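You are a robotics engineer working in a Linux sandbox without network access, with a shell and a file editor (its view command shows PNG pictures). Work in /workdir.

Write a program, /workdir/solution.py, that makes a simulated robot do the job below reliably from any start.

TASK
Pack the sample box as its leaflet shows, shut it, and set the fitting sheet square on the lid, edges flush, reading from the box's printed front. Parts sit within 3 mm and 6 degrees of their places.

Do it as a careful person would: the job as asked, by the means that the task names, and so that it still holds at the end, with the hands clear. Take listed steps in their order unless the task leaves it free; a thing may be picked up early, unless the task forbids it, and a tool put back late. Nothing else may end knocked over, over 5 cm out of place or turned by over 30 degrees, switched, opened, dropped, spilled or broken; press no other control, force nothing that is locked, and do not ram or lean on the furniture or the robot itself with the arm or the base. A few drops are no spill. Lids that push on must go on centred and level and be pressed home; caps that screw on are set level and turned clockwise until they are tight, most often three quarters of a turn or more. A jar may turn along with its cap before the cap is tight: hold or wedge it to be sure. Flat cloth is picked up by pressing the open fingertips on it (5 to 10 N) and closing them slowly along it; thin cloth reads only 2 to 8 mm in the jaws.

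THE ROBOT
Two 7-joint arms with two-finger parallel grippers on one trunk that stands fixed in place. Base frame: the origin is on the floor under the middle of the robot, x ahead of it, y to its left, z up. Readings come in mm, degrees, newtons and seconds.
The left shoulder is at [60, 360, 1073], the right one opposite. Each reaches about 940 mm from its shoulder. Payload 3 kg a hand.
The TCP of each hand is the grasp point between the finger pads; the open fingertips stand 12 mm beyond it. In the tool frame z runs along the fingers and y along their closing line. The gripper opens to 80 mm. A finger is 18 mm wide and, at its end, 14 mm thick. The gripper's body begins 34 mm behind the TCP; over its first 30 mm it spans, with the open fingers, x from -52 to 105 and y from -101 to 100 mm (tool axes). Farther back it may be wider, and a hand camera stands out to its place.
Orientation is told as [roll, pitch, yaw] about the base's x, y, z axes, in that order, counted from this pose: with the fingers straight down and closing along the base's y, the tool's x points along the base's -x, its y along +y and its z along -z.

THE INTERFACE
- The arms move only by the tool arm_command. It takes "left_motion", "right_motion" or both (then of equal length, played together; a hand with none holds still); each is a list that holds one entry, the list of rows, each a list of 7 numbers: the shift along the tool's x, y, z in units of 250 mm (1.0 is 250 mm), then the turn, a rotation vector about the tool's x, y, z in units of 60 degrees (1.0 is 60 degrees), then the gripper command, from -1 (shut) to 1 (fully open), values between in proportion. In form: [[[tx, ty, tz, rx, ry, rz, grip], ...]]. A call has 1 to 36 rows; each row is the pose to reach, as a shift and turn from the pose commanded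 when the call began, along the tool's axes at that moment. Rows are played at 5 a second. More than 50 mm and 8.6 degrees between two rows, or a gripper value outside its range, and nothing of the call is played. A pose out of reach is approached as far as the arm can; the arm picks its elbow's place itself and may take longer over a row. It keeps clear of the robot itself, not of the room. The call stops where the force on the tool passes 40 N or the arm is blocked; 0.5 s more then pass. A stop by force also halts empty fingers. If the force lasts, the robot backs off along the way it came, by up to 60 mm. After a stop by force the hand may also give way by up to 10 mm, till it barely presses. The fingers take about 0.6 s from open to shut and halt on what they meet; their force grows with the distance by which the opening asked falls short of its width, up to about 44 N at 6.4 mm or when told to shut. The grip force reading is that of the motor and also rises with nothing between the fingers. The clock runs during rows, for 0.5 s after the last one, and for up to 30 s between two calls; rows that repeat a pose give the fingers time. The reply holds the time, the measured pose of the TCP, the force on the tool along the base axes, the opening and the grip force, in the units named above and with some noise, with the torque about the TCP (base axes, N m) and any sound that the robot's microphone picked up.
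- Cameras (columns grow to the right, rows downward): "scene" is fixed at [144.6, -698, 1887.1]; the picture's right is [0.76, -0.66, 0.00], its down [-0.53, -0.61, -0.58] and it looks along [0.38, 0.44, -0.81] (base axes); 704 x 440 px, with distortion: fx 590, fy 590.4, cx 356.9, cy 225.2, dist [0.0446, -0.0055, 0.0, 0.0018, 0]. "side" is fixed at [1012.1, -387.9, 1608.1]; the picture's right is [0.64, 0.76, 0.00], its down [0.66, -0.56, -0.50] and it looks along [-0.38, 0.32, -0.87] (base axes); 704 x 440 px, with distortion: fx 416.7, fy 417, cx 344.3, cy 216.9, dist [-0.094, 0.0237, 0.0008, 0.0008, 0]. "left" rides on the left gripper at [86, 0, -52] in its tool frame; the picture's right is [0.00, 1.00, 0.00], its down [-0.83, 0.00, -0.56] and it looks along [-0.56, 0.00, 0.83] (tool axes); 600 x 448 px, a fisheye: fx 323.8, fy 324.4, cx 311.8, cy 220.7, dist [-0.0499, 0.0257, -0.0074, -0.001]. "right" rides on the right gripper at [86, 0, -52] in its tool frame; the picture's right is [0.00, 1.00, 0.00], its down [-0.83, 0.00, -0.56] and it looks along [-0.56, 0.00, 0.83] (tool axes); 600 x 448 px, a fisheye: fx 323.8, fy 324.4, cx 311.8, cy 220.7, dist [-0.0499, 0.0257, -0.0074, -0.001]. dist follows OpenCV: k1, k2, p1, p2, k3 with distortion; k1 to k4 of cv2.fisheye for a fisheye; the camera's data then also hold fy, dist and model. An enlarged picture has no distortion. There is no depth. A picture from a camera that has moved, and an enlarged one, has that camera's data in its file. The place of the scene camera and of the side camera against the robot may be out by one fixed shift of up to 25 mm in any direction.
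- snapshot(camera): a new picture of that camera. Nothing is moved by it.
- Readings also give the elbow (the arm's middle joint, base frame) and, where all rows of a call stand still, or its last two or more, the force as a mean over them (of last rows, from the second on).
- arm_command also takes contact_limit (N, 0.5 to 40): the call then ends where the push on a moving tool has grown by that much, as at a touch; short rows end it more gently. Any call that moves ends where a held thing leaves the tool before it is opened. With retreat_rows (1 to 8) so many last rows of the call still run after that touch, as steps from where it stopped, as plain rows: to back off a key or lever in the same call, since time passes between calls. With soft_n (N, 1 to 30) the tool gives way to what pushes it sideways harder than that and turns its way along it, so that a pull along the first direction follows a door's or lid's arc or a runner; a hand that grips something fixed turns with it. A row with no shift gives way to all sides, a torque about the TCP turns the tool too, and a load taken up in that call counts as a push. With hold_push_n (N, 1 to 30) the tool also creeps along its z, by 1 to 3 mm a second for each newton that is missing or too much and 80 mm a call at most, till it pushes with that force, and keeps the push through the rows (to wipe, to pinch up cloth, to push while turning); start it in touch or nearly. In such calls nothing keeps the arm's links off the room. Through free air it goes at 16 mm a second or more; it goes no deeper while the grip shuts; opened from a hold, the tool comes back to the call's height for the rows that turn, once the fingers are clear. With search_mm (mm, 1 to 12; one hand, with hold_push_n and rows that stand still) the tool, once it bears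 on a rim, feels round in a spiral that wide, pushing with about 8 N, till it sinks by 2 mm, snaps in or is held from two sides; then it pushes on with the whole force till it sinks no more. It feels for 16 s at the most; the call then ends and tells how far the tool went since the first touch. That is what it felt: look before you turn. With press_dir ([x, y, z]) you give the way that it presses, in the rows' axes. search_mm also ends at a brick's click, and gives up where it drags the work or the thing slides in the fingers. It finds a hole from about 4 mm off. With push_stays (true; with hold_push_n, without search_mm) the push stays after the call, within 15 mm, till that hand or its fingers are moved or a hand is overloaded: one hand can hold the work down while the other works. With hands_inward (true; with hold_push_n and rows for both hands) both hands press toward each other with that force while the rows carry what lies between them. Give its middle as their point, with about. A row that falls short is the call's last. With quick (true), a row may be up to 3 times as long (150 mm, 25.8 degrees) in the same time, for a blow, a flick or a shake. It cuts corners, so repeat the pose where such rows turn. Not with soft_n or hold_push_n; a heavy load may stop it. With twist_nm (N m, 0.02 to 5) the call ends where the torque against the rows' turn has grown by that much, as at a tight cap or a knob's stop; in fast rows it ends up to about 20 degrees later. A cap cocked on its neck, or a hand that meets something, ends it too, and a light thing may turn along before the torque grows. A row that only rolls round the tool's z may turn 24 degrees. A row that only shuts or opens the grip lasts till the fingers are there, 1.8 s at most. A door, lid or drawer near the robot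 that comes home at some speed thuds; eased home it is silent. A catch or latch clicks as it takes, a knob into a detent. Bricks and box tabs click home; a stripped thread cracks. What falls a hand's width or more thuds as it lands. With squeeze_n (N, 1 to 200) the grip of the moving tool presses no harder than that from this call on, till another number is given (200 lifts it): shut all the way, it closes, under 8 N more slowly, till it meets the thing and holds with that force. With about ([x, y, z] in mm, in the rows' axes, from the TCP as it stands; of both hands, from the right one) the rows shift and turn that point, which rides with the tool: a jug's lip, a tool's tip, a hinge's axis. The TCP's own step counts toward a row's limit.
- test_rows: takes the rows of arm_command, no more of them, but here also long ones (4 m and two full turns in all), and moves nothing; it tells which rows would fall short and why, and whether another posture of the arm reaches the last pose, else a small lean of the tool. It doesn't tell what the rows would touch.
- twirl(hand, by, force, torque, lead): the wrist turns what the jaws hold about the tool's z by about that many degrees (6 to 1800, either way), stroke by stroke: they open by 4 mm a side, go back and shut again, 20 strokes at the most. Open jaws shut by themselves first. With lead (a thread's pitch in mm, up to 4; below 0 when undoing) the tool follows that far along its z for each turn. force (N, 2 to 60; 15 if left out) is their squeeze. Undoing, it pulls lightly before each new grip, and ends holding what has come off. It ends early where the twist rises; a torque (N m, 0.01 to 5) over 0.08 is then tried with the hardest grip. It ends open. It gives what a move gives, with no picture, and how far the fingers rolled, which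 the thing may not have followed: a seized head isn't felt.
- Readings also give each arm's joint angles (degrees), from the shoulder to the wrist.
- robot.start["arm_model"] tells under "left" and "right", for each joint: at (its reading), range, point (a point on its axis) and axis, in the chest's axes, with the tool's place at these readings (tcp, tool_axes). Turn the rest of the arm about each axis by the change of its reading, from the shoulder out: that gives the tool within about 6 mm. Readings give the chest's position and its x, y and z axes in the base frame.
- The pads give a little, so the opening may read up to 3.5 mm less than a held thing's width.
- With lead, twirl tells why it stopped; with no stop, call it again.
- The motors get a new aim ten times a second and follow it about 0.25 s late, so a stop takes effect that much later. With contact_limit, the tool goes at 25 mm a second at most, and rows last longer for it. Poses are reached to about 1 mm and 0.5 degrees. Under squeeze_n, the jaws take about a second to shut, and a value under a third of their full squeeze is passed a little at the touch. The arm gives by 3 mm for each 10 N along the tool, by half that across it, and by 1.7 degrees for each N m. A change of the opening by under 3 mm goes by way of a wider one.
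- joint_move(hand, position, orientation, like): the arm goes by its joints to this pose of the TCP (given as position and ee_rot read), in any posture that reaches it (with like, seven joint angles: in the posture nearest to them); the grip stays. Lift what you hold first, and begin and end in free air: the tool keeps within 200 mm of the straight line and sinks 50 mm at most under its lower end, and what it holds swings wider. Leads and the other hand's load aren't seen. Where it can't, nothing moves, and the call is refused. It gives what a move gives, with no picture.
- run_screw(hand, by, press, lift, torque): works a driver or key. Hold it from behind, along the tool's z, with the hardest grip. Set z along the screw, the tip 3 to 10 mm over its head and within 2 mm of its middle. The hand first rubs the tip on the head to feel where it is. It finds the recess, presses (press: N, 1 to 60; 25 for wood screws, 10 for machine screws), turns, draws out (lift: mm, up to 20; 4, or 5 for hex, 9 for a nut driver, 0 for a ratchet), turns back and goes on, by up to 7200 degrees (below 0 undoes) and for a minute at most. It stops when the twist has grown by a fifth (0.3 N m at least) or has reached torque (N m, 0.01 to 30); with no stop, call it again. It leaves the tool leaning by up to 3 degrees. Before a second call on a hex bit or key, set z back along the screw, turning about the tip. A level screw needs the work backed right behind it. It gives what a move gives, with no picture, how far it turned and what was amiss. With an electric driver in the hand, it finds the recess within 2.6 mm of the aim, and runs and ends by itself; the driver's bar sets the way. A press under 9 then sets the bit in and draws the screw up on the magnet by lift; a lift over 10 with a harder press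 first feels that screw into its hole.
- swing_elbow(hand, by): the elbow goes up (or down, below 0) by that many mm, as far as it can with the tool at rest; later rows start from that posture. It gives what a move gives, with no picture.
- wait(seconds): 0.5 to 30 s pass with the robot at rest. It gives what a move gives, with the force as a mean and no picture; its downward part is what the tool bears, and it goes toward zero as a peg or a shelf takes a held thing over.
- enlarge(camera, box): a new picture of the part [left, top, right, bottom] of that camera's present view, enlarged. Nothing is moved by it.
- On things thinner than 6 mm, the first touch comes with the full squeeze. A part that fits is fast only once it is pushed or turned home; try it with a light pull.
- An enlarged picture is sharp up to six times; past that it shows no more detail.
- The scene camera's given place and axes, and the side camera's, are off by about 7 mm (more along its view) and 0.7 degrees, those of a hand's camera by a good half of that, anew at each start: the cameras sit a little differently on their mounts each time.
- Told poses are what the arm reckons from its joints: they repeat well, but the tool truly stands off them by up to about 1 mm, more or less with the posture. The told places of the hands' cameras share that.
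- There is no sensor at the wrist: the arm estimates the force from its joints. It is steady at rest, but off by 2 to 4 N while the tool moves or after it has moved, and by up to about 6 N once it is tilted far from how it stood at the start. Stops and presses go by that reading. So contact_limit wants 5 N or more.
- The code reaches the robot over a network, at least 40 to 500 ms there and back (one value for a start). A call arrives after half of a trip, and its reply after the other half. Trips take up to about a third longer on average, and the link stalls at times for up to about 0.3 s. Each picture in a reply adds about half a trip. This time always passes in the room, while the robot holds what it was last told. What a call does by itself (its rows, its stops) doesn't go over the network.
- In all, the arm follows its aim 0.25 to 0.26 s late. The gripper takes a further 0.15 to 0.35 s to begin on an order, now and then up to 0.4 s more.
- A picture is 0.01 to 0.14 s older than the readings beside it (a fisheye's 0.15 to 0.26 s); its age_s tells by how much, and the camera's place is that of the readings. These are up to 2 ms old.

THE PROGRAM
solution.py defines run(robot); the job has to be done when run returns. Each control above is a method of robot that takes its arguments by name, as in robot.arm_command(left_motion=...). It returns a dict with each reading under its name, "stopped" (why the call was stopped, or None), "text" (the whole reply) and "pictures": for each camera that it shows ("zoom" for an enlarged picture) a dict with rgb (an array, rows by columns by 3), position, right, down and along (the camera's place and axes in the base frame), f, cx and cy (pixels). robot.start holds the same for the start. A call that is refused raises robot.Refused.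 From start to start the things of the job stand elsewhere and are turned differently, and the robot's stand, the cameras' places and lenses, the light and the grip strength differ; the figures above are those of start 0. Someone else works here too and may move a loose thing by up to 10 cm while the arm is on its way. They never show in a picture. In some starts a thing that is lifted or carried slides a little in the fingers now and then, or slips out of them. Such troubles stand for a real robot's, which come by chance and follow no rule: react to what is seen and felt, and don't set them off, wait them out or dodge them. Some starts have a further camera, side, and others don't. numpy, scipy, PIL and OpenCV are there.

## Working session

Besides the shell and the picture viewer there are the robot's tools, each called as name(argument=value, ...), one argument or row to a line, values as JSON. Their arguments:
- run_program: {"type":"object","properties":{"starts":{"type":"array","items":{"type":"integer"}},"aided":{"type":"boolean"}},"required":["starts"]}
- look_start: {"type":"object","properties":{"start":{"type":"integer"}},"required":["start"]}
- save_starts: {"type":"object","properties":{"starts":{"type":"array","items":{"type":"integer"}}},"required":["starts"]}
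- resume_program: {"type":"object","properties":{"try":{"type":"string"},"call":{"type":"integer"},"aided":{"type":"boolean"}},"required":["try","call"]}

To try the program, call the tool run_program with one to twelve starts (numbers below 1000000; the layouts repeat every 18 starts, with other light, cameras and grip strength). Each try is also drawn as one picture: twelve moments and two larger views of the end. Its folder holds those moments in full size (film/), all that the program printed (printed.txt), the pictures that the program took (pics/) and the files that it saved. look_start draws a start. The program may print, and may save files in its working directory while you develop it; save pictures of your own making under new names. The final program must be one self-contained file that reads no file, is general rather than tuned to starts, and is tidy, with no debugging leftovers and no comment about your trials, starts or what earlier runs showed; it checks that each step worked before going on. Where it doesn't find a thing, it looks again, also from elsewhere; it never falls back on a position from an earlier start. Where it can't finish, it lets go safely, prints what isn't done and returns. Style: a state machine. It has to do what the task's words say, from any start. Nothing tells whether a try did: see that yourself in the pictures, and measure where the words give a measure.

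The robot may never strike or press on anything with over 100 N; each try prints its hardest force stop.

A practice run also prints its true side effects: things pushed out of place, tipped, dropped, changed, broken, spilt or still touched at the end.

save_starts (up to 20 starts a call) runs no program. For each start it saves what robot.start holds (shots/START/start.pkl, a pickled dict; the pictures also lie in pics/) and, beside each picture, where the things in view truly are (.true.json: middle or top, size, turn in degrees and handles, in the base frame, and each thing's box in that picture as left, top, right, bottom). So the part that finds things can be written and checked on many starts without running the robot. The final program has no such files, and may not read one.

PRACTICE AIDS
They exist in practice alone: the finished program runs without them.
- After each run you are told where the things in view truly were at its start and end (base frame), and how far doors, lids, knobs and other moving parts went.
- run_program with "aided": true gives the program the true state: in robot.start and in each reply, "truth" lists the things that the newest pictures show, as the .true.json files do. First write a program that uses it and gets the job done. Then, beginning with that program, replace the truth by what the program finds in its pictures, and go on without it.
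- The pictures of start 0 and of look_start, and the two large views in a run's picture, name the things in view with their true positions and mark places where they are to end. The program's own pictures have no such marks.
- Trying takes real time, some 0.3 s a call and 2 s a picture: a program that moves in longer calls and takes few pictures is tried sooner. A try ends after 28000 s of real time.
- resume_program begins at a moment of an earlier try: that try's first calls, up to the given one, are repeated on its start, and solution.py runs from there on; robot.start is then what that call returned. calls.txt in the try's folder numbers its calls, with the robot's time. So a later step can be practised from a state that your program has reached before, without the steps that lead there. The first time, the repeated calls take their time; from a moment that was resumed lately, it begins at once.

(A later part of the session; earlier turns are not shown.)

```bash
cd /workdir && cat src/40_scene.py
```

```text
# ---------------------------------------------------------------- what is known of the scene

BOX_ZONE = ((350.0, 950.0), (-400.0, 400.0))
WORK_ZONE, SHEET_ZONE = ((-240.0, 420.0), (-500.0, 420.0)), ((-320.0, 440.0), (-340.0, 560.0))
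NEARBY = ((-150.0, 150.0), (-150.0, 150.0))
MAP_ZONE, MAP_CELL, MAP_HEIGHTS = ((-260.0, 520.0), (-600.0, 560.0)), 6.0, np.arange(42.0, 330.0, 6.0)
MOUNTS = {"right": slice(0, 6), "left": slice(6, 12)}
CORNERS = np.array([[x, y, z] for x in (-1, 1) for y in (-1, 1) for z in (-1, 1)], float)


def level_step(pose, step):
    """The pose shifted along the base's axes, yawed and, by a fifth number, rolled about its own length."""
    return shift(*step[:3]) @ shift(*place_of(pose)) @ turn(z=step[3]) @ turn_of(pose) @ turn(x=step[4:].sum())


def fit_level(views, outline, pose, cover, screens):
    """Lays the outline of a thing that lies level on the pictures; returns its pose and the fit."""
    fit = align(views, outline, lambda view, step: inverse(view.pose) @ level_step(pose, step), cover, screens)
    return level_step(pose, fit.step), fit


class Ground:
    """A map of the bench and of the most that unknown things can rise above it.

    A place is free where some camera has looked through it at bare ground.
    """

    def __init__(self, box):
        self.frame = box
        self.points = plane(box, *MAP_ZONE, 0.0, MAP_CELL)
        self.heights = np.full(self.points.shape[:2], MAP_HEIGHTS[-1])
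        self.bench, self.whole_bench = np.zeros((2, *self.heights.shape), bool)
        self.distances = None
        self.clear(box, (-BOX_DEPTH / 2 - 10, 1.5 * BOX_DEPTH), (-BOX_WIDTH / 2 - 15, BOX_WIDTH / 2 + 15))

    def clear(self, frame, x, y):
        """Marks a stretch on which all that stands is known."""
        local = carry(inverse(frame), self.points)
        self.heights[patch(local[..., 0] - np.mean(x), local[..., 1] - np.mean(y), np.ptp(x) / 2, np.ptp(y) / 2)] = 0

    def carve(self, view, low_things):
        bare = view.bare()
        for pose, half in low_things:
            corners = view.pixels(carry(pose, CORNERS * (half + 4)))
            cv2.fillConvexPoly(bare, cv2.convexHull(corners.astype(np.int32)), 1)
        for height in MAP_HEIGHTS:
            doubted = np.flatnonzero(self.heights > height)
            points = self.points.reshape(-1, 3)[doubted] + [0, 0, height]
            pixels = view.pixels(points)
            hit = view.framed(pixels)
            hit[hit] = bare[tuple(pixels[hit, ::-1].astype(int).T)] > 0
            hit[hit] = ~screened(view.eye, points[hit], view.blinds)
            self.heights.flat[doubted[hit]] = height if height > MAP_HEIGHTS[0] else 0
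        self.bench |= view.sees(self.points) & (view.sample(view.pixels(self.points), view.shows("bench") * bare) > 0.5)
        self.whole_bench = ndimage.binary_closing(self.bench, np.ones((13, 13)))
        self.distances = None

    def cells(self, points):
        local = (carry(inverse(self.frame), points) - [MAP_ZONE[0][0], MAP_ZONE[1][0], 0]) / MAP_CELL
        top = np.array([*self.heights.shape, MAP_HEIGHTS[-1] / MAP_CELL + 10]) - 1
        return tuple(np.moveaxis(np.clip(np.rint(local), 0, top).astype(int), -1, 0))

    def distance(self, points):
        if self.distances is None:
            levels = np.arange(MAP_HEIGHTS[-1] / MAP_CELL + 10) * MAP_CELL
            heights = ndimage.grey_closing(ndimage.grey_opening(self.heights, 3), 9)
            self.distances = ndimage.distance_transform_edt(levels >= heights[..., None], MAP_CELL) - MAP_CELL / 2
        return self.distances[self.cells(points)]

    def on_bench(self, points):
        return self.whole_bench[self.cells(points)[:2]].all()


class Scene:
    """The things of the job, as the hands' cameras have seen them.

    The box and the errors of both cameras' mounts are estimated together, from every picture
    that shows the box. A part is packed, loose, doubtful (about there, but to be looked at) or missing;
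    it counts as upset from the first doubt until it has been seen upright again.
    """

    def __init__(self):
        self.state = np.zeros(16)
        self.cover = spread([3.5] * 3, [0.5] * 3, [3.5] * 3, [0.5] * 3, [6, 6, 0.5, 3])
        self.bench = {}
        self.ground = None
        self.lid = LID_OPEN
        self.loose, self.doubtful, self.packed = {}, {}, {}
        self.upset = set()
        self.sheet = self.rest = None
        self.fixtures = []

    @property
    def box(self):
        return shift(*self.state[12:15]) @ turn(z=self.state[15])

    @property
    def sheet_place(self):
        """Where the sheet's face belongs: on the lid, with its heading toward the hinge."""
        return self.box @ shift(z=LID_TOP + SHEET_THICKNESS) @ turn(z=-90)

    def part_cuboids(self, but=()):
        poses = {**self.loose, **self.doubtful, **{part: self.box @ pose for part, pose in self.packed.items()}}
        return [(pose, part.half) for part, pose in poses.items() if part not in but]

    def sheet_cuboids(self):
        """The sheet, and the rest that it lay on."""
        x, y = SHEET_LENGTH / 2, SHEET_WIDTH / 2
        sheet = [] if self.sheet is None else [cuboid(self.sheet, (-x, x), (-y, y), (-SHEET_THICKNESS, 0))]
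        return sheet + ([] if self.rest is None else [(self.rest, np.array(REST_SIZE) / 2 + [4, 8, 0])])

    def screens(self, but=()):
        """What may hide a part from a camera."""
        return (box_cuboids(self.box, 0.7) + lid_cuboids(self.box, self.lid) + self.part_cuboids(but)
                + self.sheet_cuboids() + self.fixtures)

    def find_fixture(self, fixture, views):
        (score, top), = search(views, fixture.pattern, fixture.radius, self.box, fixture.zone, fixture.height,
                               range(-30, 31, 3), self.screens(), cell=4.0, count=1)
        pose, fit = fit_level(views, fixture.outline, top @ shift(z=-fixture.height), spread(6, 6, 0.3, 2), self.screens())
        if score > 0.4 and fit.share > 0.4:
            self.fixtures += fixture.cuboids(pose)
            self.ground.clear(pose, *fixture.surroundings)

    def map_ground(self, view):
        self.ground.carve(view, [cuboid(self.box, (-BOX_DEPTH / 2, BOX_DEPTH / 2), (-BOX_WIDTH / 2, BOX_WIDTH / 2), (0, BOX_HEIGHT))]
                          + self.part_cuboids() + self.sheet_cuboids())

    # The box and its lid

    def doubt_box(self, push):
        self.cover = self.cover + spread([0] * 12, push, push, 0, push / 3)

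    def take_in(self, view):
        """Places a new picture and balances its colours; tells whether it shows the box."""
        view.mount = view.mount @ nudge(self.state[MOUNTS[view.hand]])
        view.pose = view.tool @ view.mount
        view.balance(self.bench.get(view.hand, np.median(view.rgb, (0, 1))))
        there = self.ground is not None and self.follow_box(view)
        if not there and not self.find_box(view):
            return False
        points = plane(self.box, (-100, 250), (-300, 170), 0.0, 8.0)
        points = points[view.sees(points, box_cuboids(self.box, -8) + self.screens())]
        if len(points) > 400:
            self.bench[view.hand] = np.median(view.sample(view.pixels(points)[None])[0], 0)
            view.balance(self.bench[view.hand])
        return True

    def follow_box(self, view):
        """Lays the box's edges on the picture, allowing for a push that it may have had."""
        def camera(step):
            return view.told @ nudge((self.state + step[:16])[MOUNTS[view.hand]]) @ nudge(step[16:])

        def relative(_, step):
            state = self.state + step[:16]
            return inverse(camera(step)) @ shift(*state[12:15]) @ turn(z=state[15])

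        def outline(eye):
            return box_outline(eye, [part for part in PARTS if part not in self.packed]) if self.lid else shut_box_outline(eye)

        def fit_within(drift):
            cover = block_diag(self.cover + spread([0] * 12, drift, drift, 0, drift / 2), spread([0.4] * 3, [0.06] * 3))
            return align([view], outline, relative, cover, screens)

        screens = self.screens()[1:] if self.lid else [(pose, half + [2.5, 2.5, 0]) for pose, half in self.sheet_cuboids()]
        known = self.cover[12, 12] < 4
        still, pushed = fit_within(0.15), fit_within(4.0)
        fit = pushed if pushed.merit > still.merit + 3 else still
        if fit.matched < 40 or fit.share < (0.55 if known and fit is still else 0.7):
            return False
        view.pose = camera(fit.step)
        self.state, self.cover = self.state + fit.step[:16], fit.cover[:16, :16]
        view.mount = inverse(view.tool) @ view.told @ nudge(self.state[MOUNTS[view.hand]])
        return True

    def find_box(self, view):
        before = self.state, self.cover
        pattern, z = (box_pattern, FOAM_TOP) if self.lid else (plain_pattern("teal", BOX_DEPTH / 2, BOX_WIDTH / 2), LID_TOP)
        for score, pose in search([view], pattern, 160, shift(z=TABLE), BOX_ZONE, z, range(-60, 61, 4), cell=4.0):
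            self.state = np.r_[self.state[:12], pose[:2, 3], TABLE, heading(pose)]
            self.cover = block_diag(self.cover[:12, :12], spread([6, 6, 0.5, 3]))
            if score > 0.3 and self.follow_box(view):
                self.ground = self.ground or Ground(self.box)
                return True
            self.state, self.cover = before
        return False

    def lid_angle(self, view):
        """The angle at which the lid covers the most of its colour in the picture, refined on its edges, or None."""
        face = plane(np.eye(4), (2, BOX_DEPTH), (2 - BOX_WIDTH / 2, BOX_WIDTH / 2), -LID_THICKNESS / 2, 4.0).reshape(-1, 3)
        teal = 2 * view.shows("teal") - 1

        def covered(angle):
            lid = self.box @ lid_frame(angle)
            points = carry(lid, face)
            rays = view.eye - points
            areas = 16.0 * view.sees(points) * np.abs(rays @ lid[:3, 2]) / np.linalg.norm(rays, axis=1) ** 3
            return view.sample(view.pixels(points)[None], teal)[0] @ areas

        guess = max(np.arange(0.0, LID_OPEN + 1, 2.0), key=covered)
        if abs(unit(carry(inverse(self.box @ lid_frame(guess)), view.eye))[2]) < sin(12):
            return None
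        fit = align([view], lid_outline, lambda _, step: inverse(view.pose) @ self.box @ lid_frame(guess + step[0]), spread(1.5))
        return guess + fit.step[0] if covered(guess) > 0.025 else None

    # The parts

    def marked(self, part, pose, view):
        """Whether the holes or the print on the part's top show where this pose has them; None if the picture cannot tell.

        The rail's holes go right through it.
        """
        if part.shape == "rail" and carry(inverse(pose), view.eye)[2] < 0:
            pose = pose @ turn(x=180)
        close, top, screens = view.zoom or view, pose @ shift(z=part.half[2]), self.screens([part])
        if part.holes and close.sharpness(top) > 3.2 / part.bore:
            clearness, least = close.spots(top, part.holes, part.bore, screens), 0.22
        elif view.zoom and close.sharpness(top) > 1.8:
            clearness, least = close.lettering(top, *part.half[:2] * (0.55 if part.round else 0.75), not part.round, screens), 0.04
        else:
            return None
        return None if clearness is None else bool(clearness > least)

    def fit_part(self, part, pose, views, doubt, spin=None):
        """Lays the outline of a part at rest on the pictures. On its side, the rail may rest on its head or lean on its foot."""
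        spin = 0.01 if part.round and abs(pose[2, 2]) > 0.9 else spin or 60 * doubt / (np.abs(pose[:2, :3]) @ part.size).max() + 1
        roll = [8.0] if part.shape == "rail" and abs(pose[2, 1]) > 0.9 else []
        _, fit = fit_level(views, part.outline, pose, spread(doubt, doubt, 0.4, spin, roll), self.screens([part]))
        return level_step(pose, fit.step[:4] * [1, 1, 0, 1]), fit

    def sight(self, part, pose, views, doubt=2.5, spin=None):
        """The share of the part's outline that the pictures show near this pose, and its pose there; or None.

        The rail mirrors what is round it, so its colour is no test.
        """
        pose, fit = self.fit_part(part, pose, views, doubt, spin)
        screens, ends = self.screens([part]), np.array_split(part.painted(pose), 2)
        coloured = part.shape == "rail" or all(any(view.share(part.colour, end, screens) > 0.35 for view in views) for end in ends)
        return (fit.share, pose) if fit.matched > 20 and fit.share > (0.55 if coloured else 0.7) else None

    def sightings(self, part, views, frame, zone):
        """The poses in which the part fits the pictures somewhere in a level zone, the best first."""
        found, others = [], Room(self.screens([part]))
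        screens = box_cuboids(self.box) + lid_cuboids(self.box, self.lid) + self.fixtures
        rests, flips = (part.rests[::2], part.rests[:2]) if part in self.upset else (part.rests[:1],) * 2
        for rest in rests:
            length, width, height = np.abs(rest[:3, :3]) @ part.size
            tumbled = part.turns(rest) > 0
            yaws = [0] if part.round and not tumbled else np.arange(0, 180, 300 / length + 2)
            spins, doubts = (range(0, 180, 30), (4.0, 10.0)) if tumbled and length < 1.4 * width else ([0], (3.0,))
            for score, top in search(views, part.pattern(rest), max(length, width) / 2 + 16, frame, zone, height, yaws, screens):
                middle = top @ shift(z=-height / 2)
                if score > 0.25 and others.distances(place_of(middle)[None])[0] > 6:
                    poses = (middle @ turn(z=spin) @ rest @ flip for spin, flip in product(spins, flips))
                    fits = filter(None, (self.sight(part, pose, views, *doubts) for pose in poses))
                    found += sorted(fits, key=lambda fit: fit[0])[-1:]
        return [pose for _, pose in sorted(found, key=lambda fit: -fit[0])]

    def weigh(self, part, pose, views):
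        """How well the pictures bear this pose out, whether they show the marks on the part's top, and the pose as last seen."""
        weight, marks = 0.0, set()
        for view in views:
            for close in filter(None, (view, view.zoom)):
                seen, fit = self.fit_part(part, pose, [close], 2.0 if close is view else 1.0)
                if fit.share > 0.5:
                    weight, pose = weight + fit.score - 0.4 * (fit.samples - fit.matched), seen
            marks.add(self.marked(part, pose, view))
        return weight * (1.5 if True in marks else False not in marks), True in marks, pose

    def over_box(self, pose, margin=0.0):
        x, y, _ = place_of(inverse(self.box) @ pose)
        return patch(x, y, BOX_DEPTH / 2 + margin, BOX_WIDTH / 2 + margin)

    def guesses(self, part, view):
        """The poses, any way up, that a doubtful part may have where it is thought to be, or nearby on the bench or the foam."""
        thought, flips = self.doubtful[part], part.rests[:2]
        poses = [seen[1] for seen in (self.sight(part, thought @ flip, [view], 4.0) for flip in flips) if seen][:1]
        for floor in (0, FOAM_TOP)[:1 + self.over_box(thought, 70)]:
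            near = self.sightings(part, [view], shift(*thought[:2, 3], TABLE + floor), NEARBY)
            poses += [pose for pose in near if self.over_box(pose) == bool(floor)][:3]
        return [pose @ flip for pose in poses for flip in flips]

    def settle(self, part, found):
        """Ends the doubt about a part: it lies as it was last thought to, or it is missing."""
        pose = self.doubtful.pop(part)
        if found:
            self.loose[part] = pose
            if not part.turns(pose):
                self.upset.discard(part)

    def find_part(self, part, views):
        """Looks for the part anywhere on the bench; one that may have tumbled stays in doubt."""
        poses = self.sightings(part, views, self.box, WORK_ZONE)
        if part not in self.upset:
            marks = [{self.marked(part, pose, view) for view in views} for pose in poses]
            poses = [pose for pose, seen in zip(poses, marks) if True in seen or False not in seen]
        if poses:
            (self.doubtful if part in self.upset else self.loose)[part] = poses[0]
        return bool(poses)

    def review(self, view):
        """Checks on the loose parts that lie in plain view."""
        for part, pose in list(self.loose.items()):
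            if np.linalg.norm(place_of(pose) - view.eye) < 330 and view.sees(part.painted(pose), self.screens([part])).mean() > 0.7:
                seen = self.sight(part, pose, [view])
                if seen and self.marked(part, seen[1], view) is not False:
                    self.loose[part] = seen[1]
                else:
                    self.doubt(part, pose)

    def doubt(self, part, pose):
        self.loose.pop(part, None)
        self.doubtful[part] = pose
        self.upset.add(part)

    def fit_held(self, part, hold, view):
        """The part's pose in the tool, which may have slid or twisted between the pads, or None.

        Behind a wall of the box, it is taken to sit as it did.
        """
        def relative(_, step):
            return inverse(view.mount) @ nudge(step) @ hold

        best, screens = None, box_cuboids(self.box, 0.7)
        edges = carry(view.true_tool @ hold, part.outline(place_of(inverse(hold) @ view.mount))[:, 0])
        if view.sees(edges, screens[1:]).sum() < 0.5 * view.sees(edges).sum():
            return hold
        for doubts in ((1.0, 0.3, 0.3, 0.3, 0.6, 0.3), (4.0, 0.3, 2.5, 0.3, 5.0, 0.3), (4.0, 0.8, 3.0, 4.0, 12.0, 2.0)):
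            fit = align([view], part.outline, relative, spread(doubts), screens)
            if fit.matched > 20 and fit.share > 0.5 and (best is None or fit.score > 1.1 * best.score):
                best = fit
        return best and nudge(best.step) @ hold

    def fit_in_box(self, part, view):
        """The pose of a part that was let go in its pocket, or None, and whether it lies flat on the floor of it."""
        seat = self.box @ part.seat()
        yaw = 0.01 if part.round else 1.0

        def relative(_, step):
            return inverse(view.pose) @ seat @ nudge(step)

        flat, free = (align([view], part.outline, relative, cover, self.screens([part]))
                      for cover in (spread(1.3, 1.3, 0.2, 0.2, 0.2, yaw), spread(2.5, 2.5, 4.0, 6.0, 6.0, 2 * yaw)))
        level = flat.score > 0.8 * free.score or free.step[2] < 3 and np.linalg.norm(free.step[3:5]) < 3.5
        seated = level and flat.share > 0.5 and np.linalg.norm(flat.step[:2]) < 2.7
        fit = flat if seated else free
        return seat @ nudge(fit.step) if fit.share > 0.5 else None, seated

    # The sheet

    def fit_sheet(self, pose, views, doubt):
        screens = lid_cuboids(self.box, self.lid) + box_cuboids(self.box, 0.7)
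        pose, fit = fit_level(views, sheet_outline, pose, spread(doubt, doubt, 0.4, doubt / 2), screens)
        return pose if fit.matched > 40 and fit.share > 0.7 else None

    def find_sheet(self, views, height):
        """Finds the sheet lying level at this height, with y toward its heading, which is its darkest margin."""
        screens = lid_cuboids(self.box, self.lid) + box_cuboids(self.box, 0.7)
        for score, pose in search(views, plain_pattern("white", SHEET_LENGTH / 2, SHEET_WIDTH / 2), 152, self.box,
                                  SHEET_ZONE, height, range(0, 180, 4), screens, cell=4.0):
            pose = self.fit_sheet(pose, views, 4.0) if score > 0.25 else None
            if pose is not None:
                margin = plane(np.eye(4), (-95, 95), (48, 68), 0.0, 1.0).reshape(-1, 3)
                self.sheet = max((pose, pose @ turn(z=180)), key=lambda way: max(
                    view.ink(carry(way, margin), screens) for view in views))
                return True
        return False
```

```bash
cd /workdir && cat src/20_things.py | sed -n 1,345p
```

```text
# ---------------------------------------------------------------- the things

TABLE = 730.0
BOX_DEPTH, BOX_WIDTH, BOX_HEIGHT, WALL = 152.0, 214.0, 58.0, 3.0
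FOAM_TOP, POCKET_FLOOR, POCKET_PLAY, SEAT = 34.0, 25.0, 1.0, 24.3
LID_THICKNESS, LID_LIP = 2.5, 20.0
LID_TOP = BOX_HEIGHT + LID_THICKNESS
LID_OPEN, LID_AJAR = 150.0, 22.0
SHEET_LENGTH, SHEET_WIDTH, SHEET_THICKNESS = 210.0, 148.0, 1.0
REST_SIZE = 145.0, 85.0, 35.0
LEAFLET_LEAN = 20.0
RACK_HEADS = {"blue": -93, "green": -31, "red": 31, "yellow": 93}

ANY, DARKER, LIGHTER = np.zeros(3), -unit(np.ones(3)), unit(np.ones(3))
LESS_OLIVE = unit(np.array([-0.7, -1.0, 0.2]))


def edge(points, along, across, tint=ANY):
    """Edge samples: a point, the edge's way, the way across it and how the colour changes that way."""
    return np.stack(np.broadcast_arrays(points, along, across, tint), 1).astype(float)


def stroke(start, end, across, tint=ANY, spacing=3.0):
    start, end = np.array(start, float), np.array(end, float)
    length = np.linalg.norm(end - start)
    count = int(np.clip(length / spacing, 3, 24))
    inset = min(2.5, length / 5) / length
    return edge(start + np.outer(np.linspace(inset, 1 - inset, count), end - start), unit(end - start), across, tint)


def rectangle(x, y, z, half_x, half_y, tint=ANY, spacing=3.0):
    corners = np.array([[1, -1, 0], [1, 1, 0], [-1, 1, 0], [-1, -1, 0]])
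    points = corners * [half_x, half_y, 0] + [x, y, z]
    return np.concatenate([stroke(points[i - 1], points[i], (corners[i - 1] + corners[i]) / 2, tint, spacing)
                           for i in range(4)])


def circle(x, y, z, radius, count, tint=ANY):
    angles = np.arange(count) * 360.0 / count
    out = np.stack([cos(angles), sin(angles), 0 * angles], 1)
    return edge(out * radius + [x, y, z], np.cross([0, 0, 1], out), out, tint)


def facing(edges, eye):
    """How far the upright face under each sample is turned to the eye, as a cosine."""
    return (unit(eye - edges[:, 0]) * edges[:, 2]).sum(1)


def cuboid_edges(half, eye):
    """The outline and the creases of a cuboid; a crease beside a face seen edge-on is left out."""
    found = []
    for along in range(3):
        for signs in ((1, 1), (1, -1), (-1, 1), (-1, -1)):
            normals = np.delete(np.eye(3), along, 0) * np.array(signs)[:, None]
            middle, reach = normals.sum(0) * half, np.eye(3)[along] * half
            low, high = sorted(normals @ unit(eye - middle))
            if low < 0 < high or low > 0.1:
                found.append(stroke(middle - reach, middle + reach, normals.sum(0)))
    return found


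def block_edges(half, eye):
    """A show block's steel body and its two end caps, which are a little lower and narrower."""
    x, y, z = half
    body, drop = 0.72 * x + 0.15, 0.45
    caps = np.concatenate(cuboid_edges(half - [0, 0.4, drop], eye + [0, 0, drop]))
    caps[:, 0, 2] -= drop
    found = [caps[(np.abs(caps[:, 0, 0]) > body) | (caps[:, 0, 2] < 0) | (eye[2] <= z)]]
    side = np.sign(eye[1]) * y
    if unit(eye - [0, side, 0])[1] * np.sign(side) > 0.5:
        found += [stroke((end * body, side, -z), (end * body, side, z), (end, 0, 0)) for end in (1, -1)]
    return found + [rectangle(0, 0, z, body, y - 0.15)] * int(eye[2] > z)


def pack_edges(half, eye):
    """The pack is a carton, a shade smaller than its nominal size."""
    return cuboid_edges(half - [0.35, 0.35, 0.2], eye)


def pot_edges(half, eye):
    """A pot's lid and, below it, the body, which is a little narrower and bevelled at its foot."""
    radius, _, z = half
    lid, foot = circle(0, 0, z, radius - 0.2, 40), circle(0, 0, 3.0 - z, radius - 0.55, 24)
    found = [lid if eye[2] > z else lid[facing(lid, eye) > 0.15],
             foot[facing(foot, eye) > 0.15] if eye[2] > -z else circle(0, 0, -z, radius - 1.9, 32)]
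    if abs(unit(eye)[2]) < cos(45):
        bearing, aside = np.degrees([np.arctan2(eye[1], eye[0]), np.arccos(radius / np.hypot(*eye[:2]))])
        for out in (turn(z=bearing + side * aside)[:3, 0] for side in (1, -1)):
            found.append(stroke(out * (radius - 0.55) - UP * z, out * (radius - 0.2) + UP * z, out, spacing=1.5))
    return found


def rail_edges(half, eye):
    """The rail's head, its narrower foot, and the tapers that lead to its end faces."""
    x, y, z = half
    halves = [cuboid(np.eye(4), (5.1 - x, x - 5.1), (-width, width), (0, height)) for width, height in ((y, z), (0.8 * y, -z))]
    found = []
    for pose, size in halves:
        edges = np.concatenate(cuboid_edges(size, eye - place_of(pose)))
        edges[:, 0] += place_of(pose)
        found.append(edges)
    tip = 0.75 * z
    for end in (x, -x):
        found += [stroke((end, -width, height), (end, width, height), (end / x, 0, height / tip), spacing=2.0)
                  for width, height in ((tip, tip), (0.8 * tip, -tip))]
        found += [stroke((end, side * tip, 0), (end, side * tip, tip), (end / x, side, 0)) for side in (1, -1)]
    edges = np.concatenate(found)
    solids = [(pose, size - 0.15) for pose, size in halves] + [(np.eye(4), np.array([x - 0.15, 0.8 * tip, tip]))]
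    (_, aside, up), lengthwise = edges[:, 0].T, edges[:, 1, 0] != 0
    faint = (up == 0) & (np.abs(aside) < y) | (up < tip) & ~lengthwise & (unit(eye)[2] > 0.5)
    return [edges[~screened(eye, edges[:, 0], solids) & ~faint]]


def patch(x, y, half_x, half_y):
    return (np.abs(x) <= half_x) & (np.abs(y) <= half_y)


@dataclass(frozen=True)
class Part:
    """A part to pack. Its frame lies in its middle, with x along it and z up.

    depth is how far the fingertips reach down its sides on the way into the box, squeeze how hard they hold.
    """
    name: str
    shape: str
    colour: str
    size: tuple
    pocket: tuple
    depth: float
    squeeze: float
    cap: float = 0.0
    holes: tuple = ()
    bore: float = 0.0

    @property
    def half(self):
        return np.array(self.size) / 2

    @property
    def round(self):
        return self.shape == "pot"

    @property
    def rests(self):
        """The ways in which it can lie, upright first."""
        return [turn(), turn(x=180), turn(y=90)] + [turn(y=-90), turn(x=90), turn(x=-90)] * (not self.round)

    def turns(self, pose):
        """How many quarter turns between the jaws it takes to set it upright."""
        up = pose[2, :3]
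        axis = np.abs(up).argmax()
        if axis == 2:
            return 0 if up[2] > 0 else 2
        return 1 if self.size[1 - axis] <= WIDEST_GRASP else 2

    def grounded(self, attitude):
        """Its pose in this attitude with its lowest point at height 0."""
        up = attitude[2, :3]
        return shift(z=np.abs([np.hypot(*up[:2]), 0, up[2]] if self.round else up) @ self.half) @ attitude

    def seat(self, above=0.0):
        """Its place in the box's frame."""
        return shift(*self.pocket, SEAT + self.half[2] + above) @ turn(z=90)

    def outline(self, eye):
        z = self.half[2]
        found = {"pot": pot_edges, "rail": rail_edges, "block": block_edges, "pack": pack_edges}[self.shape](self.half, eye)
        if eye[2] > z:
            found += [circle(*hole, z, self.bore / 2, 8, LIGHTER) for hole in self.holes]
        return np.concatenate(found)

    def pattern(self, rest):
        """For each of its colours, where that shows from above in this rest and where it must not."""
        half_x, half_y, _ = np.abs(rest[:3, :3]) @ self.half
        lengthwise = abs(rest[0, 0]) > 0.5

        def pattern(x, y):
            beyond = np.hypot(x, y) - half_x if self.round and lengthwise else np.maximum(np.abs(x) - half_x, np.abs(y) - half_y)
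            body, around = beyond < -0.5, (beyond > 2) & (beyond < 9)
            if not (self.cap and lengthwise):
                return {self.colour: (body, around)}
            middle = body & (np.abs(x) < half_x - self.cap)
            return {self.colour: (body & ~middle, middle | around), "steel": (middle, around)}
        return pattern

    def painted(self, pose):
        """Points that have its own colour and lie uppermost in this pose, from one end to the other."""
        spans = (np.linspace(0.7 - size / 2, size / 2 - 0.7, min(int(size / 1.5), 30)) for size in self.size)
        points = np.stack(np.meshgrid(*spans, indexing="ij"), -1).reshape(-1, 3)
        if self.round:
            points = points[np.hypot(points[:, 0], points[:, 1]) < self.half[0] - 0.5]
        elif self.cap:
            points = points[np.abs(points[:, 0]) > self.half[0] - self.cap]
        points = carry(pose, points)
        return points[points[:, 2] > points[:, 2].max() - 1.2]


def show_block(name, colour, size, pocket, depth):
    length, width, _ = size
    holes = tuple((0.22 * length * x, 0.33 * width * y) for x in (1, -1) for y in (1, -1))
    return Part(name, "block", colour, size, pocket, depth, 200, 0.14 * length, holes, 0.1 * width)


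PARTS = (
    Part("rail", "rail", "steel", (140, 20, 20), (46, 0), 8, 200, holes=((-44.8, 0), (0, 0), (44.8, 0)), bore=5.6),
    show_block("small block", "green", (38, 26, 20), (0, -72), 10),
    show_block("medium block", "blue", (50, 34, 23), (0, -13), 8),
    show_block("large block", "red", (62, 44, 26), (0, 58), 9),
    Part("white pot", "pot", "white", (26, 26, 26), (-47, -62), 12, 25),
    Part("orange pack", "pack", "orange", (50, 28, 24), (-49, 0), 11, 25),
    Part("yellow pot", "pot", "yellow", (32, 32, 28), (-47, 62), 11, 25),
)


def lid_frame(angle):
    """The lid's frame in the box's: x runs from the hinge to the free edge, z out of the inner face."""
    return shift(BOX_DEPTH / 2, 0, BOX_HEIGHT) @ turn(y=angle - 180)


def lid_cuboids(box, angle):
    lid, across = box @ lid_frame(angle), (-BOX_WIDTH / 2, BOX_WIDTH / 2)
    return [cuboid(lid, (0, BOX_DEPTH), across, (-LID_THICKNESS, 0)),
            cuboid(lid, (BOX_DEPTH - 7, BOX_DEPTH - 3), np.multiply(across, 0.95), (0, LID_LIP))]


def lid_outline(eye):
    """The lid's free edges, in its own frame."""
    x, y = BOX_DEPTH, BOX_WIDTH / 2
    near = 0.0 if eye[2] > 0 else -LID_THICKNESS
    far = -LID_THICKNESS - near
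    found = []
    for start, end, out in (((0, y), (x, y), (0, 1)), ((0, -y), (x, -y), (0, -1)), ((x, -y), (x, y), (1, 0))):
        z = far if (eye[:2] - start) @ out > 0 else near
        found.append(stroke((*start, z), (*end, z), (*out, 0), LIGHTER))
    return np.concatenate(found)


def shut_box_outline(eye):
    """The edges where the shut lid ends against the white walls or the bench, and the walls' feet."""
    top, seam, foot = (rectangle(0, 0, z, BOX_DEPTH / 2, BOX_WIDTH / 2, tint)
                       for z, tint in ((LID_TOP, LIGHTER), (BOX_HEIGHT, LIGHTER), (0, ANY)))
    return np.concatenate([top[facing(top, eye) <= 0], seam[facing(seam, eye) > 0], foot[facing(foot, eye) > 0.15]])


def sheet_outline(_):
    return rectangle(0, 0, 0, SHEET_LENGTH / 2, SHEET_WIDTH / 2, DARKER)


def plain_pattern(colour, half_x, half_y):
    def pattern(x, y):
        return {colour: (patch(x, y, half_x, half_y), patch(x, y, half_x + 14, half_y + 14) & ~patch(x, y, half_x + 3, half_y + 3))}
    return pattern


def box_cuboids(box, shrink=0.0):
    """The four walls and the foam."""
    x, y, up = BOX_DEPTH / 2 - shrink, BOX_WIDTH / 2 - shrink, (0, BOX_HEIGHT - shrink)
    wall = WALL - 2 * shrink
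    return [cuboid(box, (-x, x), (-y, y), (0, FOAM_TOP - shrink))] + [
        solid for side in (1, -1) for solid in (cuboid(box, (side * x, side * (x - wall)), (-y, y), up),
                                                cuboid(box, (-x, x), (side * y, side * (y - wall)), up))]


def box_outline(eye, empty):
    """The clear edges of the open box, given the parts whose pockets are empty."""
    x, y, found = BOX_DEPTH / 2, BOX_WIDTH / 2, []
    for part in empty:
        along, across, _ = part.half + POCKET_PLAY
        top, floor = (circle(*part.pocket, z, across, 24, LESS_OLIVE) if part.round else
                      rectangle(*part.pocket, z, across, along, LESS_OLIVE, 4.5) for z in (FOAM_TOP, POCKET_FLOOR))
        found += [top[facing(top, eye) > 0.02], floor[facing(floor, eye) < -0.02]]
    foam = rectangle(0, 0, FOAM_TOP, x - WALL, y - WALL, LIGHTER)
    inner = rectangle(0, 0, BOX_HEIGHT, x - WALL, y - WALL, LIGHTER)
    outer = rectangle(0, 0, BOX_HEIGHT, x, y, DARKER)
    return np.concatenate(found + [foam[facing(foam, eye) < -0.05], inner[facing(inner, eye) > 0.03],
                                   outer[facing(outer, eye) < -0.03]])


def box_pattern(x, y):
    pockets = np.any([patch(x - part.pocket[0], y - part.pocket[1], *part.half[1::-1]) for part in PARTS], 0)
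    inside, whole = (patch(x, y, BOX_DEPTH / 2 + more, BOX_WIDTH / 2 + more) for more in (-WALL, 15))
    return {"black": (inside & ~pockets, pockets | whole & ~inside)}


@dataclass(frozen=True)
class Fixture:
    """A thing that stands beside the work.

    Its pattern of colours, so wide, lies at this height somewhere in the zone; within its surroundings
    nothing but its cuboids stands on the bench.
    """
    pattern: callable
    radius: float
    height: float
    zone: tuple
    outline: callable
    cuboids: callable
    surroundings: tuple


def rack_pattern(x, y):
    rings = {colour: np.abs(np.hypot(x - at, y) - 16) < 3.5 for colour, at in RACK_HEADS.items()}
    return {colour: (ring, np.abs(np.hypot(x - RACK_HEADS[colour], y) - 16) > 8) for colour, ring in rings.items()}


def rack_outline(eye):
    top = rectangle(0, 0, 66, 125, 27, spacing=6.0)
    return np.concatenate([top[facing(top, eye) > 0]] + [circle(at, 0, 86, 20, 20) for at in RACK_HEADS.values()])


def rack_cuboids(pose):
    """The wooden block, the tool heads in it, and the posts of the dock behind it."""
    return [cuboid(pose, (-125, 125), (-27, 27), (0, 66)), cuboid(pose, (-110, 110), (-19, 19), (0, 86)),
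            cuboid(pose, (-125, 150), (-190, -60), (0, 92))]


def leaflet_pattern(x, y):
    paper, around = patch(x - 14, y, 12, 205), patch(x, y, 26, 245) & ~patch(x - 30, y, 34, 222)
    return {"steel": (paper, around), "bench": (around, paper)}


def leaflet_outline(_):
    sides = [stroke((0, side * 210, 0), (100 * sin(LEAFLET_LEAN), side * 210, 100 * cos(LEAFLET_LEAN)), (0, side, 0), DARKER)
             for side in (1, -1)]
    return np.concatenate(sides + [stroke((0, y, 0), (0, y + 140, 0), (-1, 0, 0), DARKER) for y in (-210, -70, 70)])


def leaflet_cuboids(pose):
    return [cuboid(pose @ turn(y=LEAFLET_LEAN), (-3, 150), (-212, 212), (0, 283))]


FIXTURES = (Fixture(rack_pattern, 130, 86, ((-260, 400), (-640, -200)), rack_outline, rack_cuboids, ((-190, 175), (-190, 90))),
            Fixture(leaflet_pattern, 250, 0, ((100, 480), (-460, 460)), leaflet_outline, leaflet_cuboids, ((-90, 190), (-300, 300))))


def finger_cuboids(tool, opening):
    steps = ((9, 0, 14, -8, TIP), (10, 5, 20, -15, -5), (11, 10, 27, -38, -15))
    return [cuboid(tool, (-x, x), (side * (opening / 2 + inner), side * (opening / 2 + outer)), (back, front))
            for x, inner, outer, back, front in steps for side in (1, -1)]


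def palm_cuboids(tool):
    """The gripper's body and the block on its back."""
    return [cuboid(tool, (-20, 20), (-94, 94), (-42, -34)), cuboid(tool, (-22, 22), (-101, 101), (-110, -41)),
            cuboid(tool, (-52, -22), (-18, 18), (-74, -37))]
```

```bash
cd /workdir && cat exp/dbg.py && cat mk.sh && cat tools/ed.py && cat tools/final.py
```

```text
import json, time, traceback
_T={}; _N=[0]; _J=[None]
_TN={'rail':'sample rail','small block':'small show block','medium block':'medium show block','large block':'large show block','white pot':'white cap pot','orange pack':'orange seal pack','yellow pot':'yellow grease pot'}
np.set_printoptions(precision=2,suppress=True,linewidth=200)
_LOG=open('log.txt','w'); _print=print; _SAID=[]
def print(*a):
    _print(*a,file=_LOG,flush=True)
    if str(a[0]).startswith(('Stopped','Not done','Done','The ','Traceback')): _SAID.append(' '.join(map(str,a))[:110])
def _f(p): return 'None' if p is None else f'{place_of(p)} {rotvec(p)}'
class _R:
    def __init__(s,r): s.r=r; s.start=r.start; s.Refused=r.Refused; s.n=0; s.t=0
    def __getattr__(s,k):
        def call(**a):
            try: z=getattr(s.r,k)(**a)
            except s.r.Refused as e: print('  REFUSED',k,e); raise
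            s.n+=1; s.t=z.get('time_s',s.t); s.last=z
            for t in z.get('truth') or []: _T[t['name']]=t
            if z.get('stopped'): print(f'  #{s.n} STOP',z['stopped'][8:75])
            if z.get('heard'): print(f'  #{s.n} heard',z['heard'])
            if k=='test_rows' and 'fall short' in z['text']: print(f'  #{s.n} test:',z['text'][:160].replace('\n',' '))
            if k=='arm_command': s.cmd=z
            if k=='swing_elbow': print('   elbow',z[a['hand']+'_joint angles'])
            return z
        return call
def _wrap(cls,name,after):
    f=getattr(cls,name)
    def g(*a,**k):
        r=f(*a,**k); after(r,*a,**k); return r
    setattr(cls,name,g)
def _pic(v,arm):
    j=_J[0]; z=j.robot.last; p=z['pictures'][arm.name]; n=f'v{j.robot.n:03d}'; v.name=n
    cv2.imwrite(n+'.png',p['rgb'][:,:,::-1]); d={k:(x.tolist() if hasattr(x,'tolist') else x) for k,x in p.items() if k!='rgb'}
    sc=j.scene; d.update(tool=arm.pose.tolist(),width=arm.opening,hand=arm.name,truth=z.get('truth'),state=sc.state.tolist(),cover=sc.cover.tolist(),lid=sc.lid,
        part=j.part and j.part.name,hold=None if j.hold is None else j.hold.tolist(),doubtful={p.name:q.tolist() for p,q in sc.doubtful.items()},upset=[p.name for p in sc.upset],packed={p.name:q.tolist() for p,q in sc.packed.items()},loose={p.name:q.tolist() for p,q in sc.loose.items()},
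        sheet=None if sc.sheet is None else sc.sheet.tolist(),rest=None if sc.rest is None else sc.rest.tolist(),bench={k:x.tolist() for k,x in sc.bench.items()})
    json.dump(d,open(n+'.json','w'))
_wrap(Arm,'picture',_pic)
def _play(r,arm,poses,*a,**k):
    if not r: print(f'  #{_J[0].robot.n} short',arm.name,np.array(gap(arm.pose,poses[-1])),'joints',_J[0].robot.cmd[arm.name+'_joint angles'],'F',_J[0].robot.cmd[arm.name+'_contact_force'],'w',arm.opening)
_wrap(Arm,'play',_play)
_wrap(Scene,'take_in',lambda r,s,v: None if r else print('  ',v.name,'no box'))
def _held(r,s,part,hold,v):
    o='' if r is None or not v.shows_box else 'in box '+_f(inverse(s.box@part.seat())@v.true_tool@r)
    print('  ',v.name,'held w',v.opening,'d',_f(None if r is None else r@inverse(hold)),o)
_wrap(Scene,'fit_held',_held)
_wrap(Scene,'fit_in_box',lambda r,s,p,v: print('  ',v.name,'pocket',r[1],_f(None if r[0] is None else inverse(s.box@p.seat())@r[0])))
_wrap(Scene,'lid_angle',lambda r,s,v: print('  ',v.name,'lid',r and round(r,1),_T.get('sample box lid',{}).get('now','')))
_wrap(Scene,'find_part',lambda r,s,p,vs: print('   find',p.name,r and carry(inverse(s.box),place_of({**s.loose,**s.doubtful}[p])).round(),vs[-1].name))
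_wrap(Scene,'fit_sheet',lambda r,s,p,vs,*a: print('  ',vs[-1].name,'sheet',_f(None if r is None else inverse(s.sheet_place)@r)))
_wrap(Arm,'take_posture',lambda r,a,*z: print('   posture',a.name,_J[0].robot.last[a.name+'_joint angles']))
_wrap(Arm,'grip',lambda r,a,w,**k: w or print('   grip',a.opening))
_wrap(Scene,'find_fixture',lambda r,s,f,v: print('   fixtures',len(s.fixtures)))
_wrap(Planner,'parking',lambda r,s,p,h,w: print('   parking',r and _f(inverse(s.scene.box)@r[1]),r and yaw_and_lean(r[0].tool)))
def _tr(p):
    t=_T.get(_TN[p.name]); return t and (t['centre'],t['yaw'],t['tilt'])
_wrap(Scene,'settle',lambda r,s,p,f: print('   settle',p.name,*((place_of(s.loose[p]).round(),'z',s.loose[p][:3,2].round(2),'turns',p.turns(s.loose[p])) if f else ['MISSING']),'truth',_tr(p)))
_wrap(Scene,'doubt',lambda r,s,p,q: print('   doubt',p.name,place_of(q).round(),'truth',_tr(p)))
def _zoom(r,a,v,pts):
    if v.zoom:
        p=_J[0].robot.last['pictures']['zoom']; cv2.imwrite('z'+v.name+'.png',p['rgb'][:,:,::-1]); json.dump({k:(x.tolist() if hasattr(x,'tolist') else x) for k,x in p.items() if k!='rgb'},open('z'+v.name+'.json','w'))
_wrap(Arm,'enlarge',_zoom)
def _state(name):
    f=getattr(Job,name)
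    def g(j,*a):
        print(f'#{j.robot.n} t={j.robot.t:.0f} {name}',j.part.name+' '+j.arm.name[0] if j.part and name in('pick','search','set_aside','pack','drag') else '',
              *([round(yaw_and_lean(a[1])[0]),yaw_and_lean(a[1])[1].round(),'jaws',a[0].jaws,'out',a[0].out] if name=='close_on' else []))
        return f(j,*a)
    setattr(Job,name,g)
for _n in 'examine press_lid inspect drag survey search hold_lid open_lid shut_lid pick close_on set_aside pack withdraw dropped locate_sheet scoop_sheet lay_sheet square_sheet'.split(): _state(_n)
def run(robot):
    j=_J[0]=Job(_R(robot))
    try: j.run()
    except Exception: print(traceback.format_exc())
    _print(' | '.join(_SAID)); print('calls',j.robot.n,'time',j.robot.t,'cpu',round(time.process_time()))
cd /workdir
python3 - "$@" <<'P'
import sys,glob
parts=[open(f).read().strip('\n') for f in sorted(glob.glob('src/*.py'))]
open('build.py','w').write('\n\n\n'.join(parts)+'\n')
parts+=[open(f'exp/{n}.py').read().strip('\n') for n in sys.argv[1:]]
open('solution.py','w').write('\n\n\n'.join(parts)+'\n')
P
python3 -m py_compile solution.py
def sub(f,a,b):
    f='/workdir/src/'+f if '/' not in f else f
    s=open(f).read(); assert s.count(a)==1,(f,a,s.count(a)); open(f,'w').write(s.replace(a,b))
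def block(f,start,end,new):
    f='/workdir/src/'+f if '/' not in f else f
    s=open(f).read(); assert s.count(start)==1,(start,s.count(start)); i=s.index(start); k=len(s) if end is None else s.index(end,i+1)
    open(f,'w').write(s[:i]+new+s[k:])
B,TH,V,S,P,J='10_base.py','20_things.py','30_vision.py','40_scene.py','50_plan.py','60_job.py'
import sys; sys.path.insert(0,'/workdir/tools')
from rv import *
TN={'rail':'sample rail','small block':'small show block','medium block':'medium show block','large block':'large show block','white pot':'white cap pot','orange pack':'orange seal pack','yellow pot':'yellow grease pot'}
for d in sorted(sum((glob.glob(f'/workdir/runs/{int(r):03d}_start*') for r in sys.argv[1:]),[])):
    if not names(d): continue
    T={}
    for n in names(d)[::-1]:
        t={x['name']:x for x in meta(d,n)['truth'] or []}
        if 'white sample box' not in t: continue
        for p in PARTS:
            if p not in T and TN[p.name] in t and t[TN[p.name]]['centre'][2]>755:
                b=t['white sample box']; box=shift(*b['centre'][:2],TABLE)@turn(z=b['yaw']+90); x=t[TN[p.name]]
                T[p]=(carry(inverse(box),x['centre'])[:2]-p.pocket,x['tilt'])
    print(d.split('/')[-1],*[f"{p.name[:3]}({T[p][0][0]:.1f},{T[p][0][1]:.1f}{'' if T[p][1]<1 else ' T'+str(T[p][1])})" for p in PARTS if p in T])
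```

```bash
cd /workdir && cat tools/t_astray.py; cat tools/lg.sh; grep -A4 "lay_sheet" runs/041_start*/log.txt | grep -c "no box"; grep -c lay_sheet runs/041_start*/log.txt; cat exp/drop.py exp/rail.py; cat tools/rv.py
```

```text
import sys; sys.path.insert(0,'/workdir/tools')
from rv import *
import build
_al=build.align; F=[]
def al(*a,**k):
    r=_al(*a,**k); F.append(r); return r
build.align=al
for d in [rundir(*a.split('_')) for a in sys.argv[1:]]:
    j=job(d); nb={l.split()[0] for l in open(d+'/log.txt') if 'no box' in l}; out=[]
    for n in names(d):
        if n not in nb: continue
        v,m=restore(j,d,n); sc=j.scene
        if not m['bench']: continue
        v.mount=v.mount@nudge(sc.state[MOUNTS[v.hand]]); v.pose=v.tool@v.mount; v.balance(sc.bench.get(v.hand,np.median(v.rgb,(0,1))))
        if j.hold is not None and v.hand=='right': v.blinds.append((v.tool@j.hold,j.part.half+2))
        F.clear(); sc.follow_box(v); f=F[0]
        if f.samples>40: out.append(f'{n}:{f.samples}/{f.share:.2f}')
    print(d.split('/')[-1],len(nb),*out)
# lg.sh RUN [START] : condensed log
for d in /workdir/runs/$(printf %03d $1)_start${2:-*}; do echo "== $d"; awk '/ test: /{n++; if(n==1) print substr($0,1,130); next} {if(n>1) print "   (+" n-1 " tests)"; n=0; print substr($0,1,170)}' $d/log.txt | grep -v "no box\|   find \|fixtures\|elbow\|held w\|grip \|pocket True\|^Packed\|slipped out\| examine\|survey" | sed 's/np.float64//; s/array//g; s/ jaws.*//; s/\([0-9]\)\.[0-9]\{3,\}/\1/g; s/\.0\b//g; s/  */ /g; s/\. / /g; s/\.\]/]/g; s/t=[0-9]* //' | awk '/^#/{printf "\n%s",$0; next}{printf " |%s",$0}' | awk '/ (pick|close_on|pack) /{printf " ~%s",$0; next}{printf "\n%s",$0}'; echo; done
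0
runs/041_start10/log.txt:1
runs/041_start29/log.txt:1
runs/041_start32/log.txt:1
runs/041_start46/log.txt:1
_DROPPED=set(); _carry=Job.carry
def _dropper(j):
    p=j.part; arm=j.arm
    if p in _DROPPED or not j.holding() or j.holding_lid or p.name not in WHICH: return _carry(j)
    _DROPPED.add(p); rg=np.random.default_rng(int(abs(j.scene.box[1,3])*10)+PARTS.index(p)+SEED)
    room=j.planner.room([p])
    for _ in range(1500):
        t=tool_pose((*(arm.pose[:2,3]+rg.uniform(-1,1,2)*(40+_/10)),TABLE+rg.uniform(75,100)),yaw_of(arm.pose)+rg.uniform(-90,90),rg.uniform(-20,30),rg.choice([-1,1])*rg.uniform(40,56))
        if arm.reaches(t,125) and j.planner.clearance(room,t,80,j.load())>8 and not j.scene.over_box(t,35) and j.scene.ground.on_bench(place_of(t)+CORNERS*[70,70,0]) and arm.can_follow([t]): break
    else: print('   no drop'); return _carry(j)
    j.travel(arm,t,load=j.load()); arm.grip(80.); arm.move(shift(z=30)@arm.pose@shift(z=-35)); arm.move(tool_pose(place_of(arm.pose)+20*UP,yaw_of(arm.pose)))
    j.hold=inverse(arm.pose)@t@j.hold
    return j.dropped
Job.carry=_dropper
WHICH=[p.name for p in PARTS]; SEED=0
Job.inspect=lambda j: None
WHICH=['rail']; SEED=3
_chk=Job.check_pocket
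def _end(j):
    r=_chk(j); return None if PARTS[0] in j.scene.packed else r
Job.check_pocket=_end
import sys; sys.path.insert(0,'/workdir/tools')
from ds import *
import pickle,os
np.set_printoptions(precision=2,suppress=True,linewidth=200)
class RB: pass
PN={p.name:p for p in PARTS}
def rundir(n,s=None): return sorted(glob.glob(f'/workdir/runs/{int(n):03d}_start{"*" if s is None else s}'))[0]
def meta(d,n): return json.load(open(f'{d}/{n}.json'))
def names(d): return sorted(os.path.basename(f)[:-5] for f in glob.glob(d+'/v[0-9]*.json'))
def job(d):
    s=int(d.split('start')[1])%18; rb=RB(); rb.start=pickle.load(open(f'/workdir/shots/{s}/start.pkl','rb')); return Job(rb)
def survey(d):
    j=job(d); sc=j.scene; views=[]
    for n in names(d):
        if meta(d,n)['loose']: break
        v=loadview(f'{d}/{n}'); v.name=n; v.shows_box=sc.take_in(v); views.append(v)
    for F in FIXTURES: sc.find_fixture(F,views)
    j.find_sheet([v for v in views if v.hand=='left']); j.take_stock(views)
    return j,views
def restore(j,d,n):
    m=meta(d,n); sc=j.scene; sc.state=np.array(m['state']); sc.cover=np.array(m['cover']); sc.lid=m['lid']
    sc.packed={PN[k]:np.array(x) for k,x in m['packed'].items()}; sc.loose={PN[k]:np.array(x) for k,x in m['loose'].items()}
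    sc.doubtful={PN[k]:np.array(x) for k,x in m.get('doubtful',{}).items()}; sc.upset={PN[k] for k in m.get('upset',[])}
    sc.sheet=m['sheet'] and np.array(m['sheet']); sc.rest=m['rest'] and np.array(m['rest']); sc.bench={k:np.array(x) for k,x in m['bench'].items()}
    j.part=m['part'] and PN[m['part']]; j.hold=m['hold'] and np.array(m['hold'])
    if sc.ground is None: sc.ground=Ground(sc.box)
    v=loadview(f'{d}/{n}'); v.name=n; (j.right if v.hand=='right' else j.left).pose=v.tool
    return v,m
def hmap(j,things=(),k=3):
    g=j.scene.ground; g.distance(np.zeros(3)); H=(g.distances<0).sum(2)*6
    im=cv2.applyColorMap(np.uint8(np.clip(H*1.5,0,255)),cv2.COLORMAP_JET); im[(H==0)&g.bench]=(120,150,170); im=cv2.resize(im,None,fx=k,fy=k,interpolation=0)
    for t in things:
        if 'size' in t:
            c=carry(inverse(g.frame)@shift(*t['centre'])@turn(z=t['yaw']),np.array([[1,1,0],[1,-1,0],[-1,-1,0],[-1,1,0]])*t['size']/2)
            cv2.polylines(im,[np.int32((c[:,1::-1]-[MAP_ZONE[1][0],MAP_ZONE[0][0]])/6*k+k/2)],True,(255,255,255))
    return np.ascontiguousarray(im[::-1,::-1]),H
```

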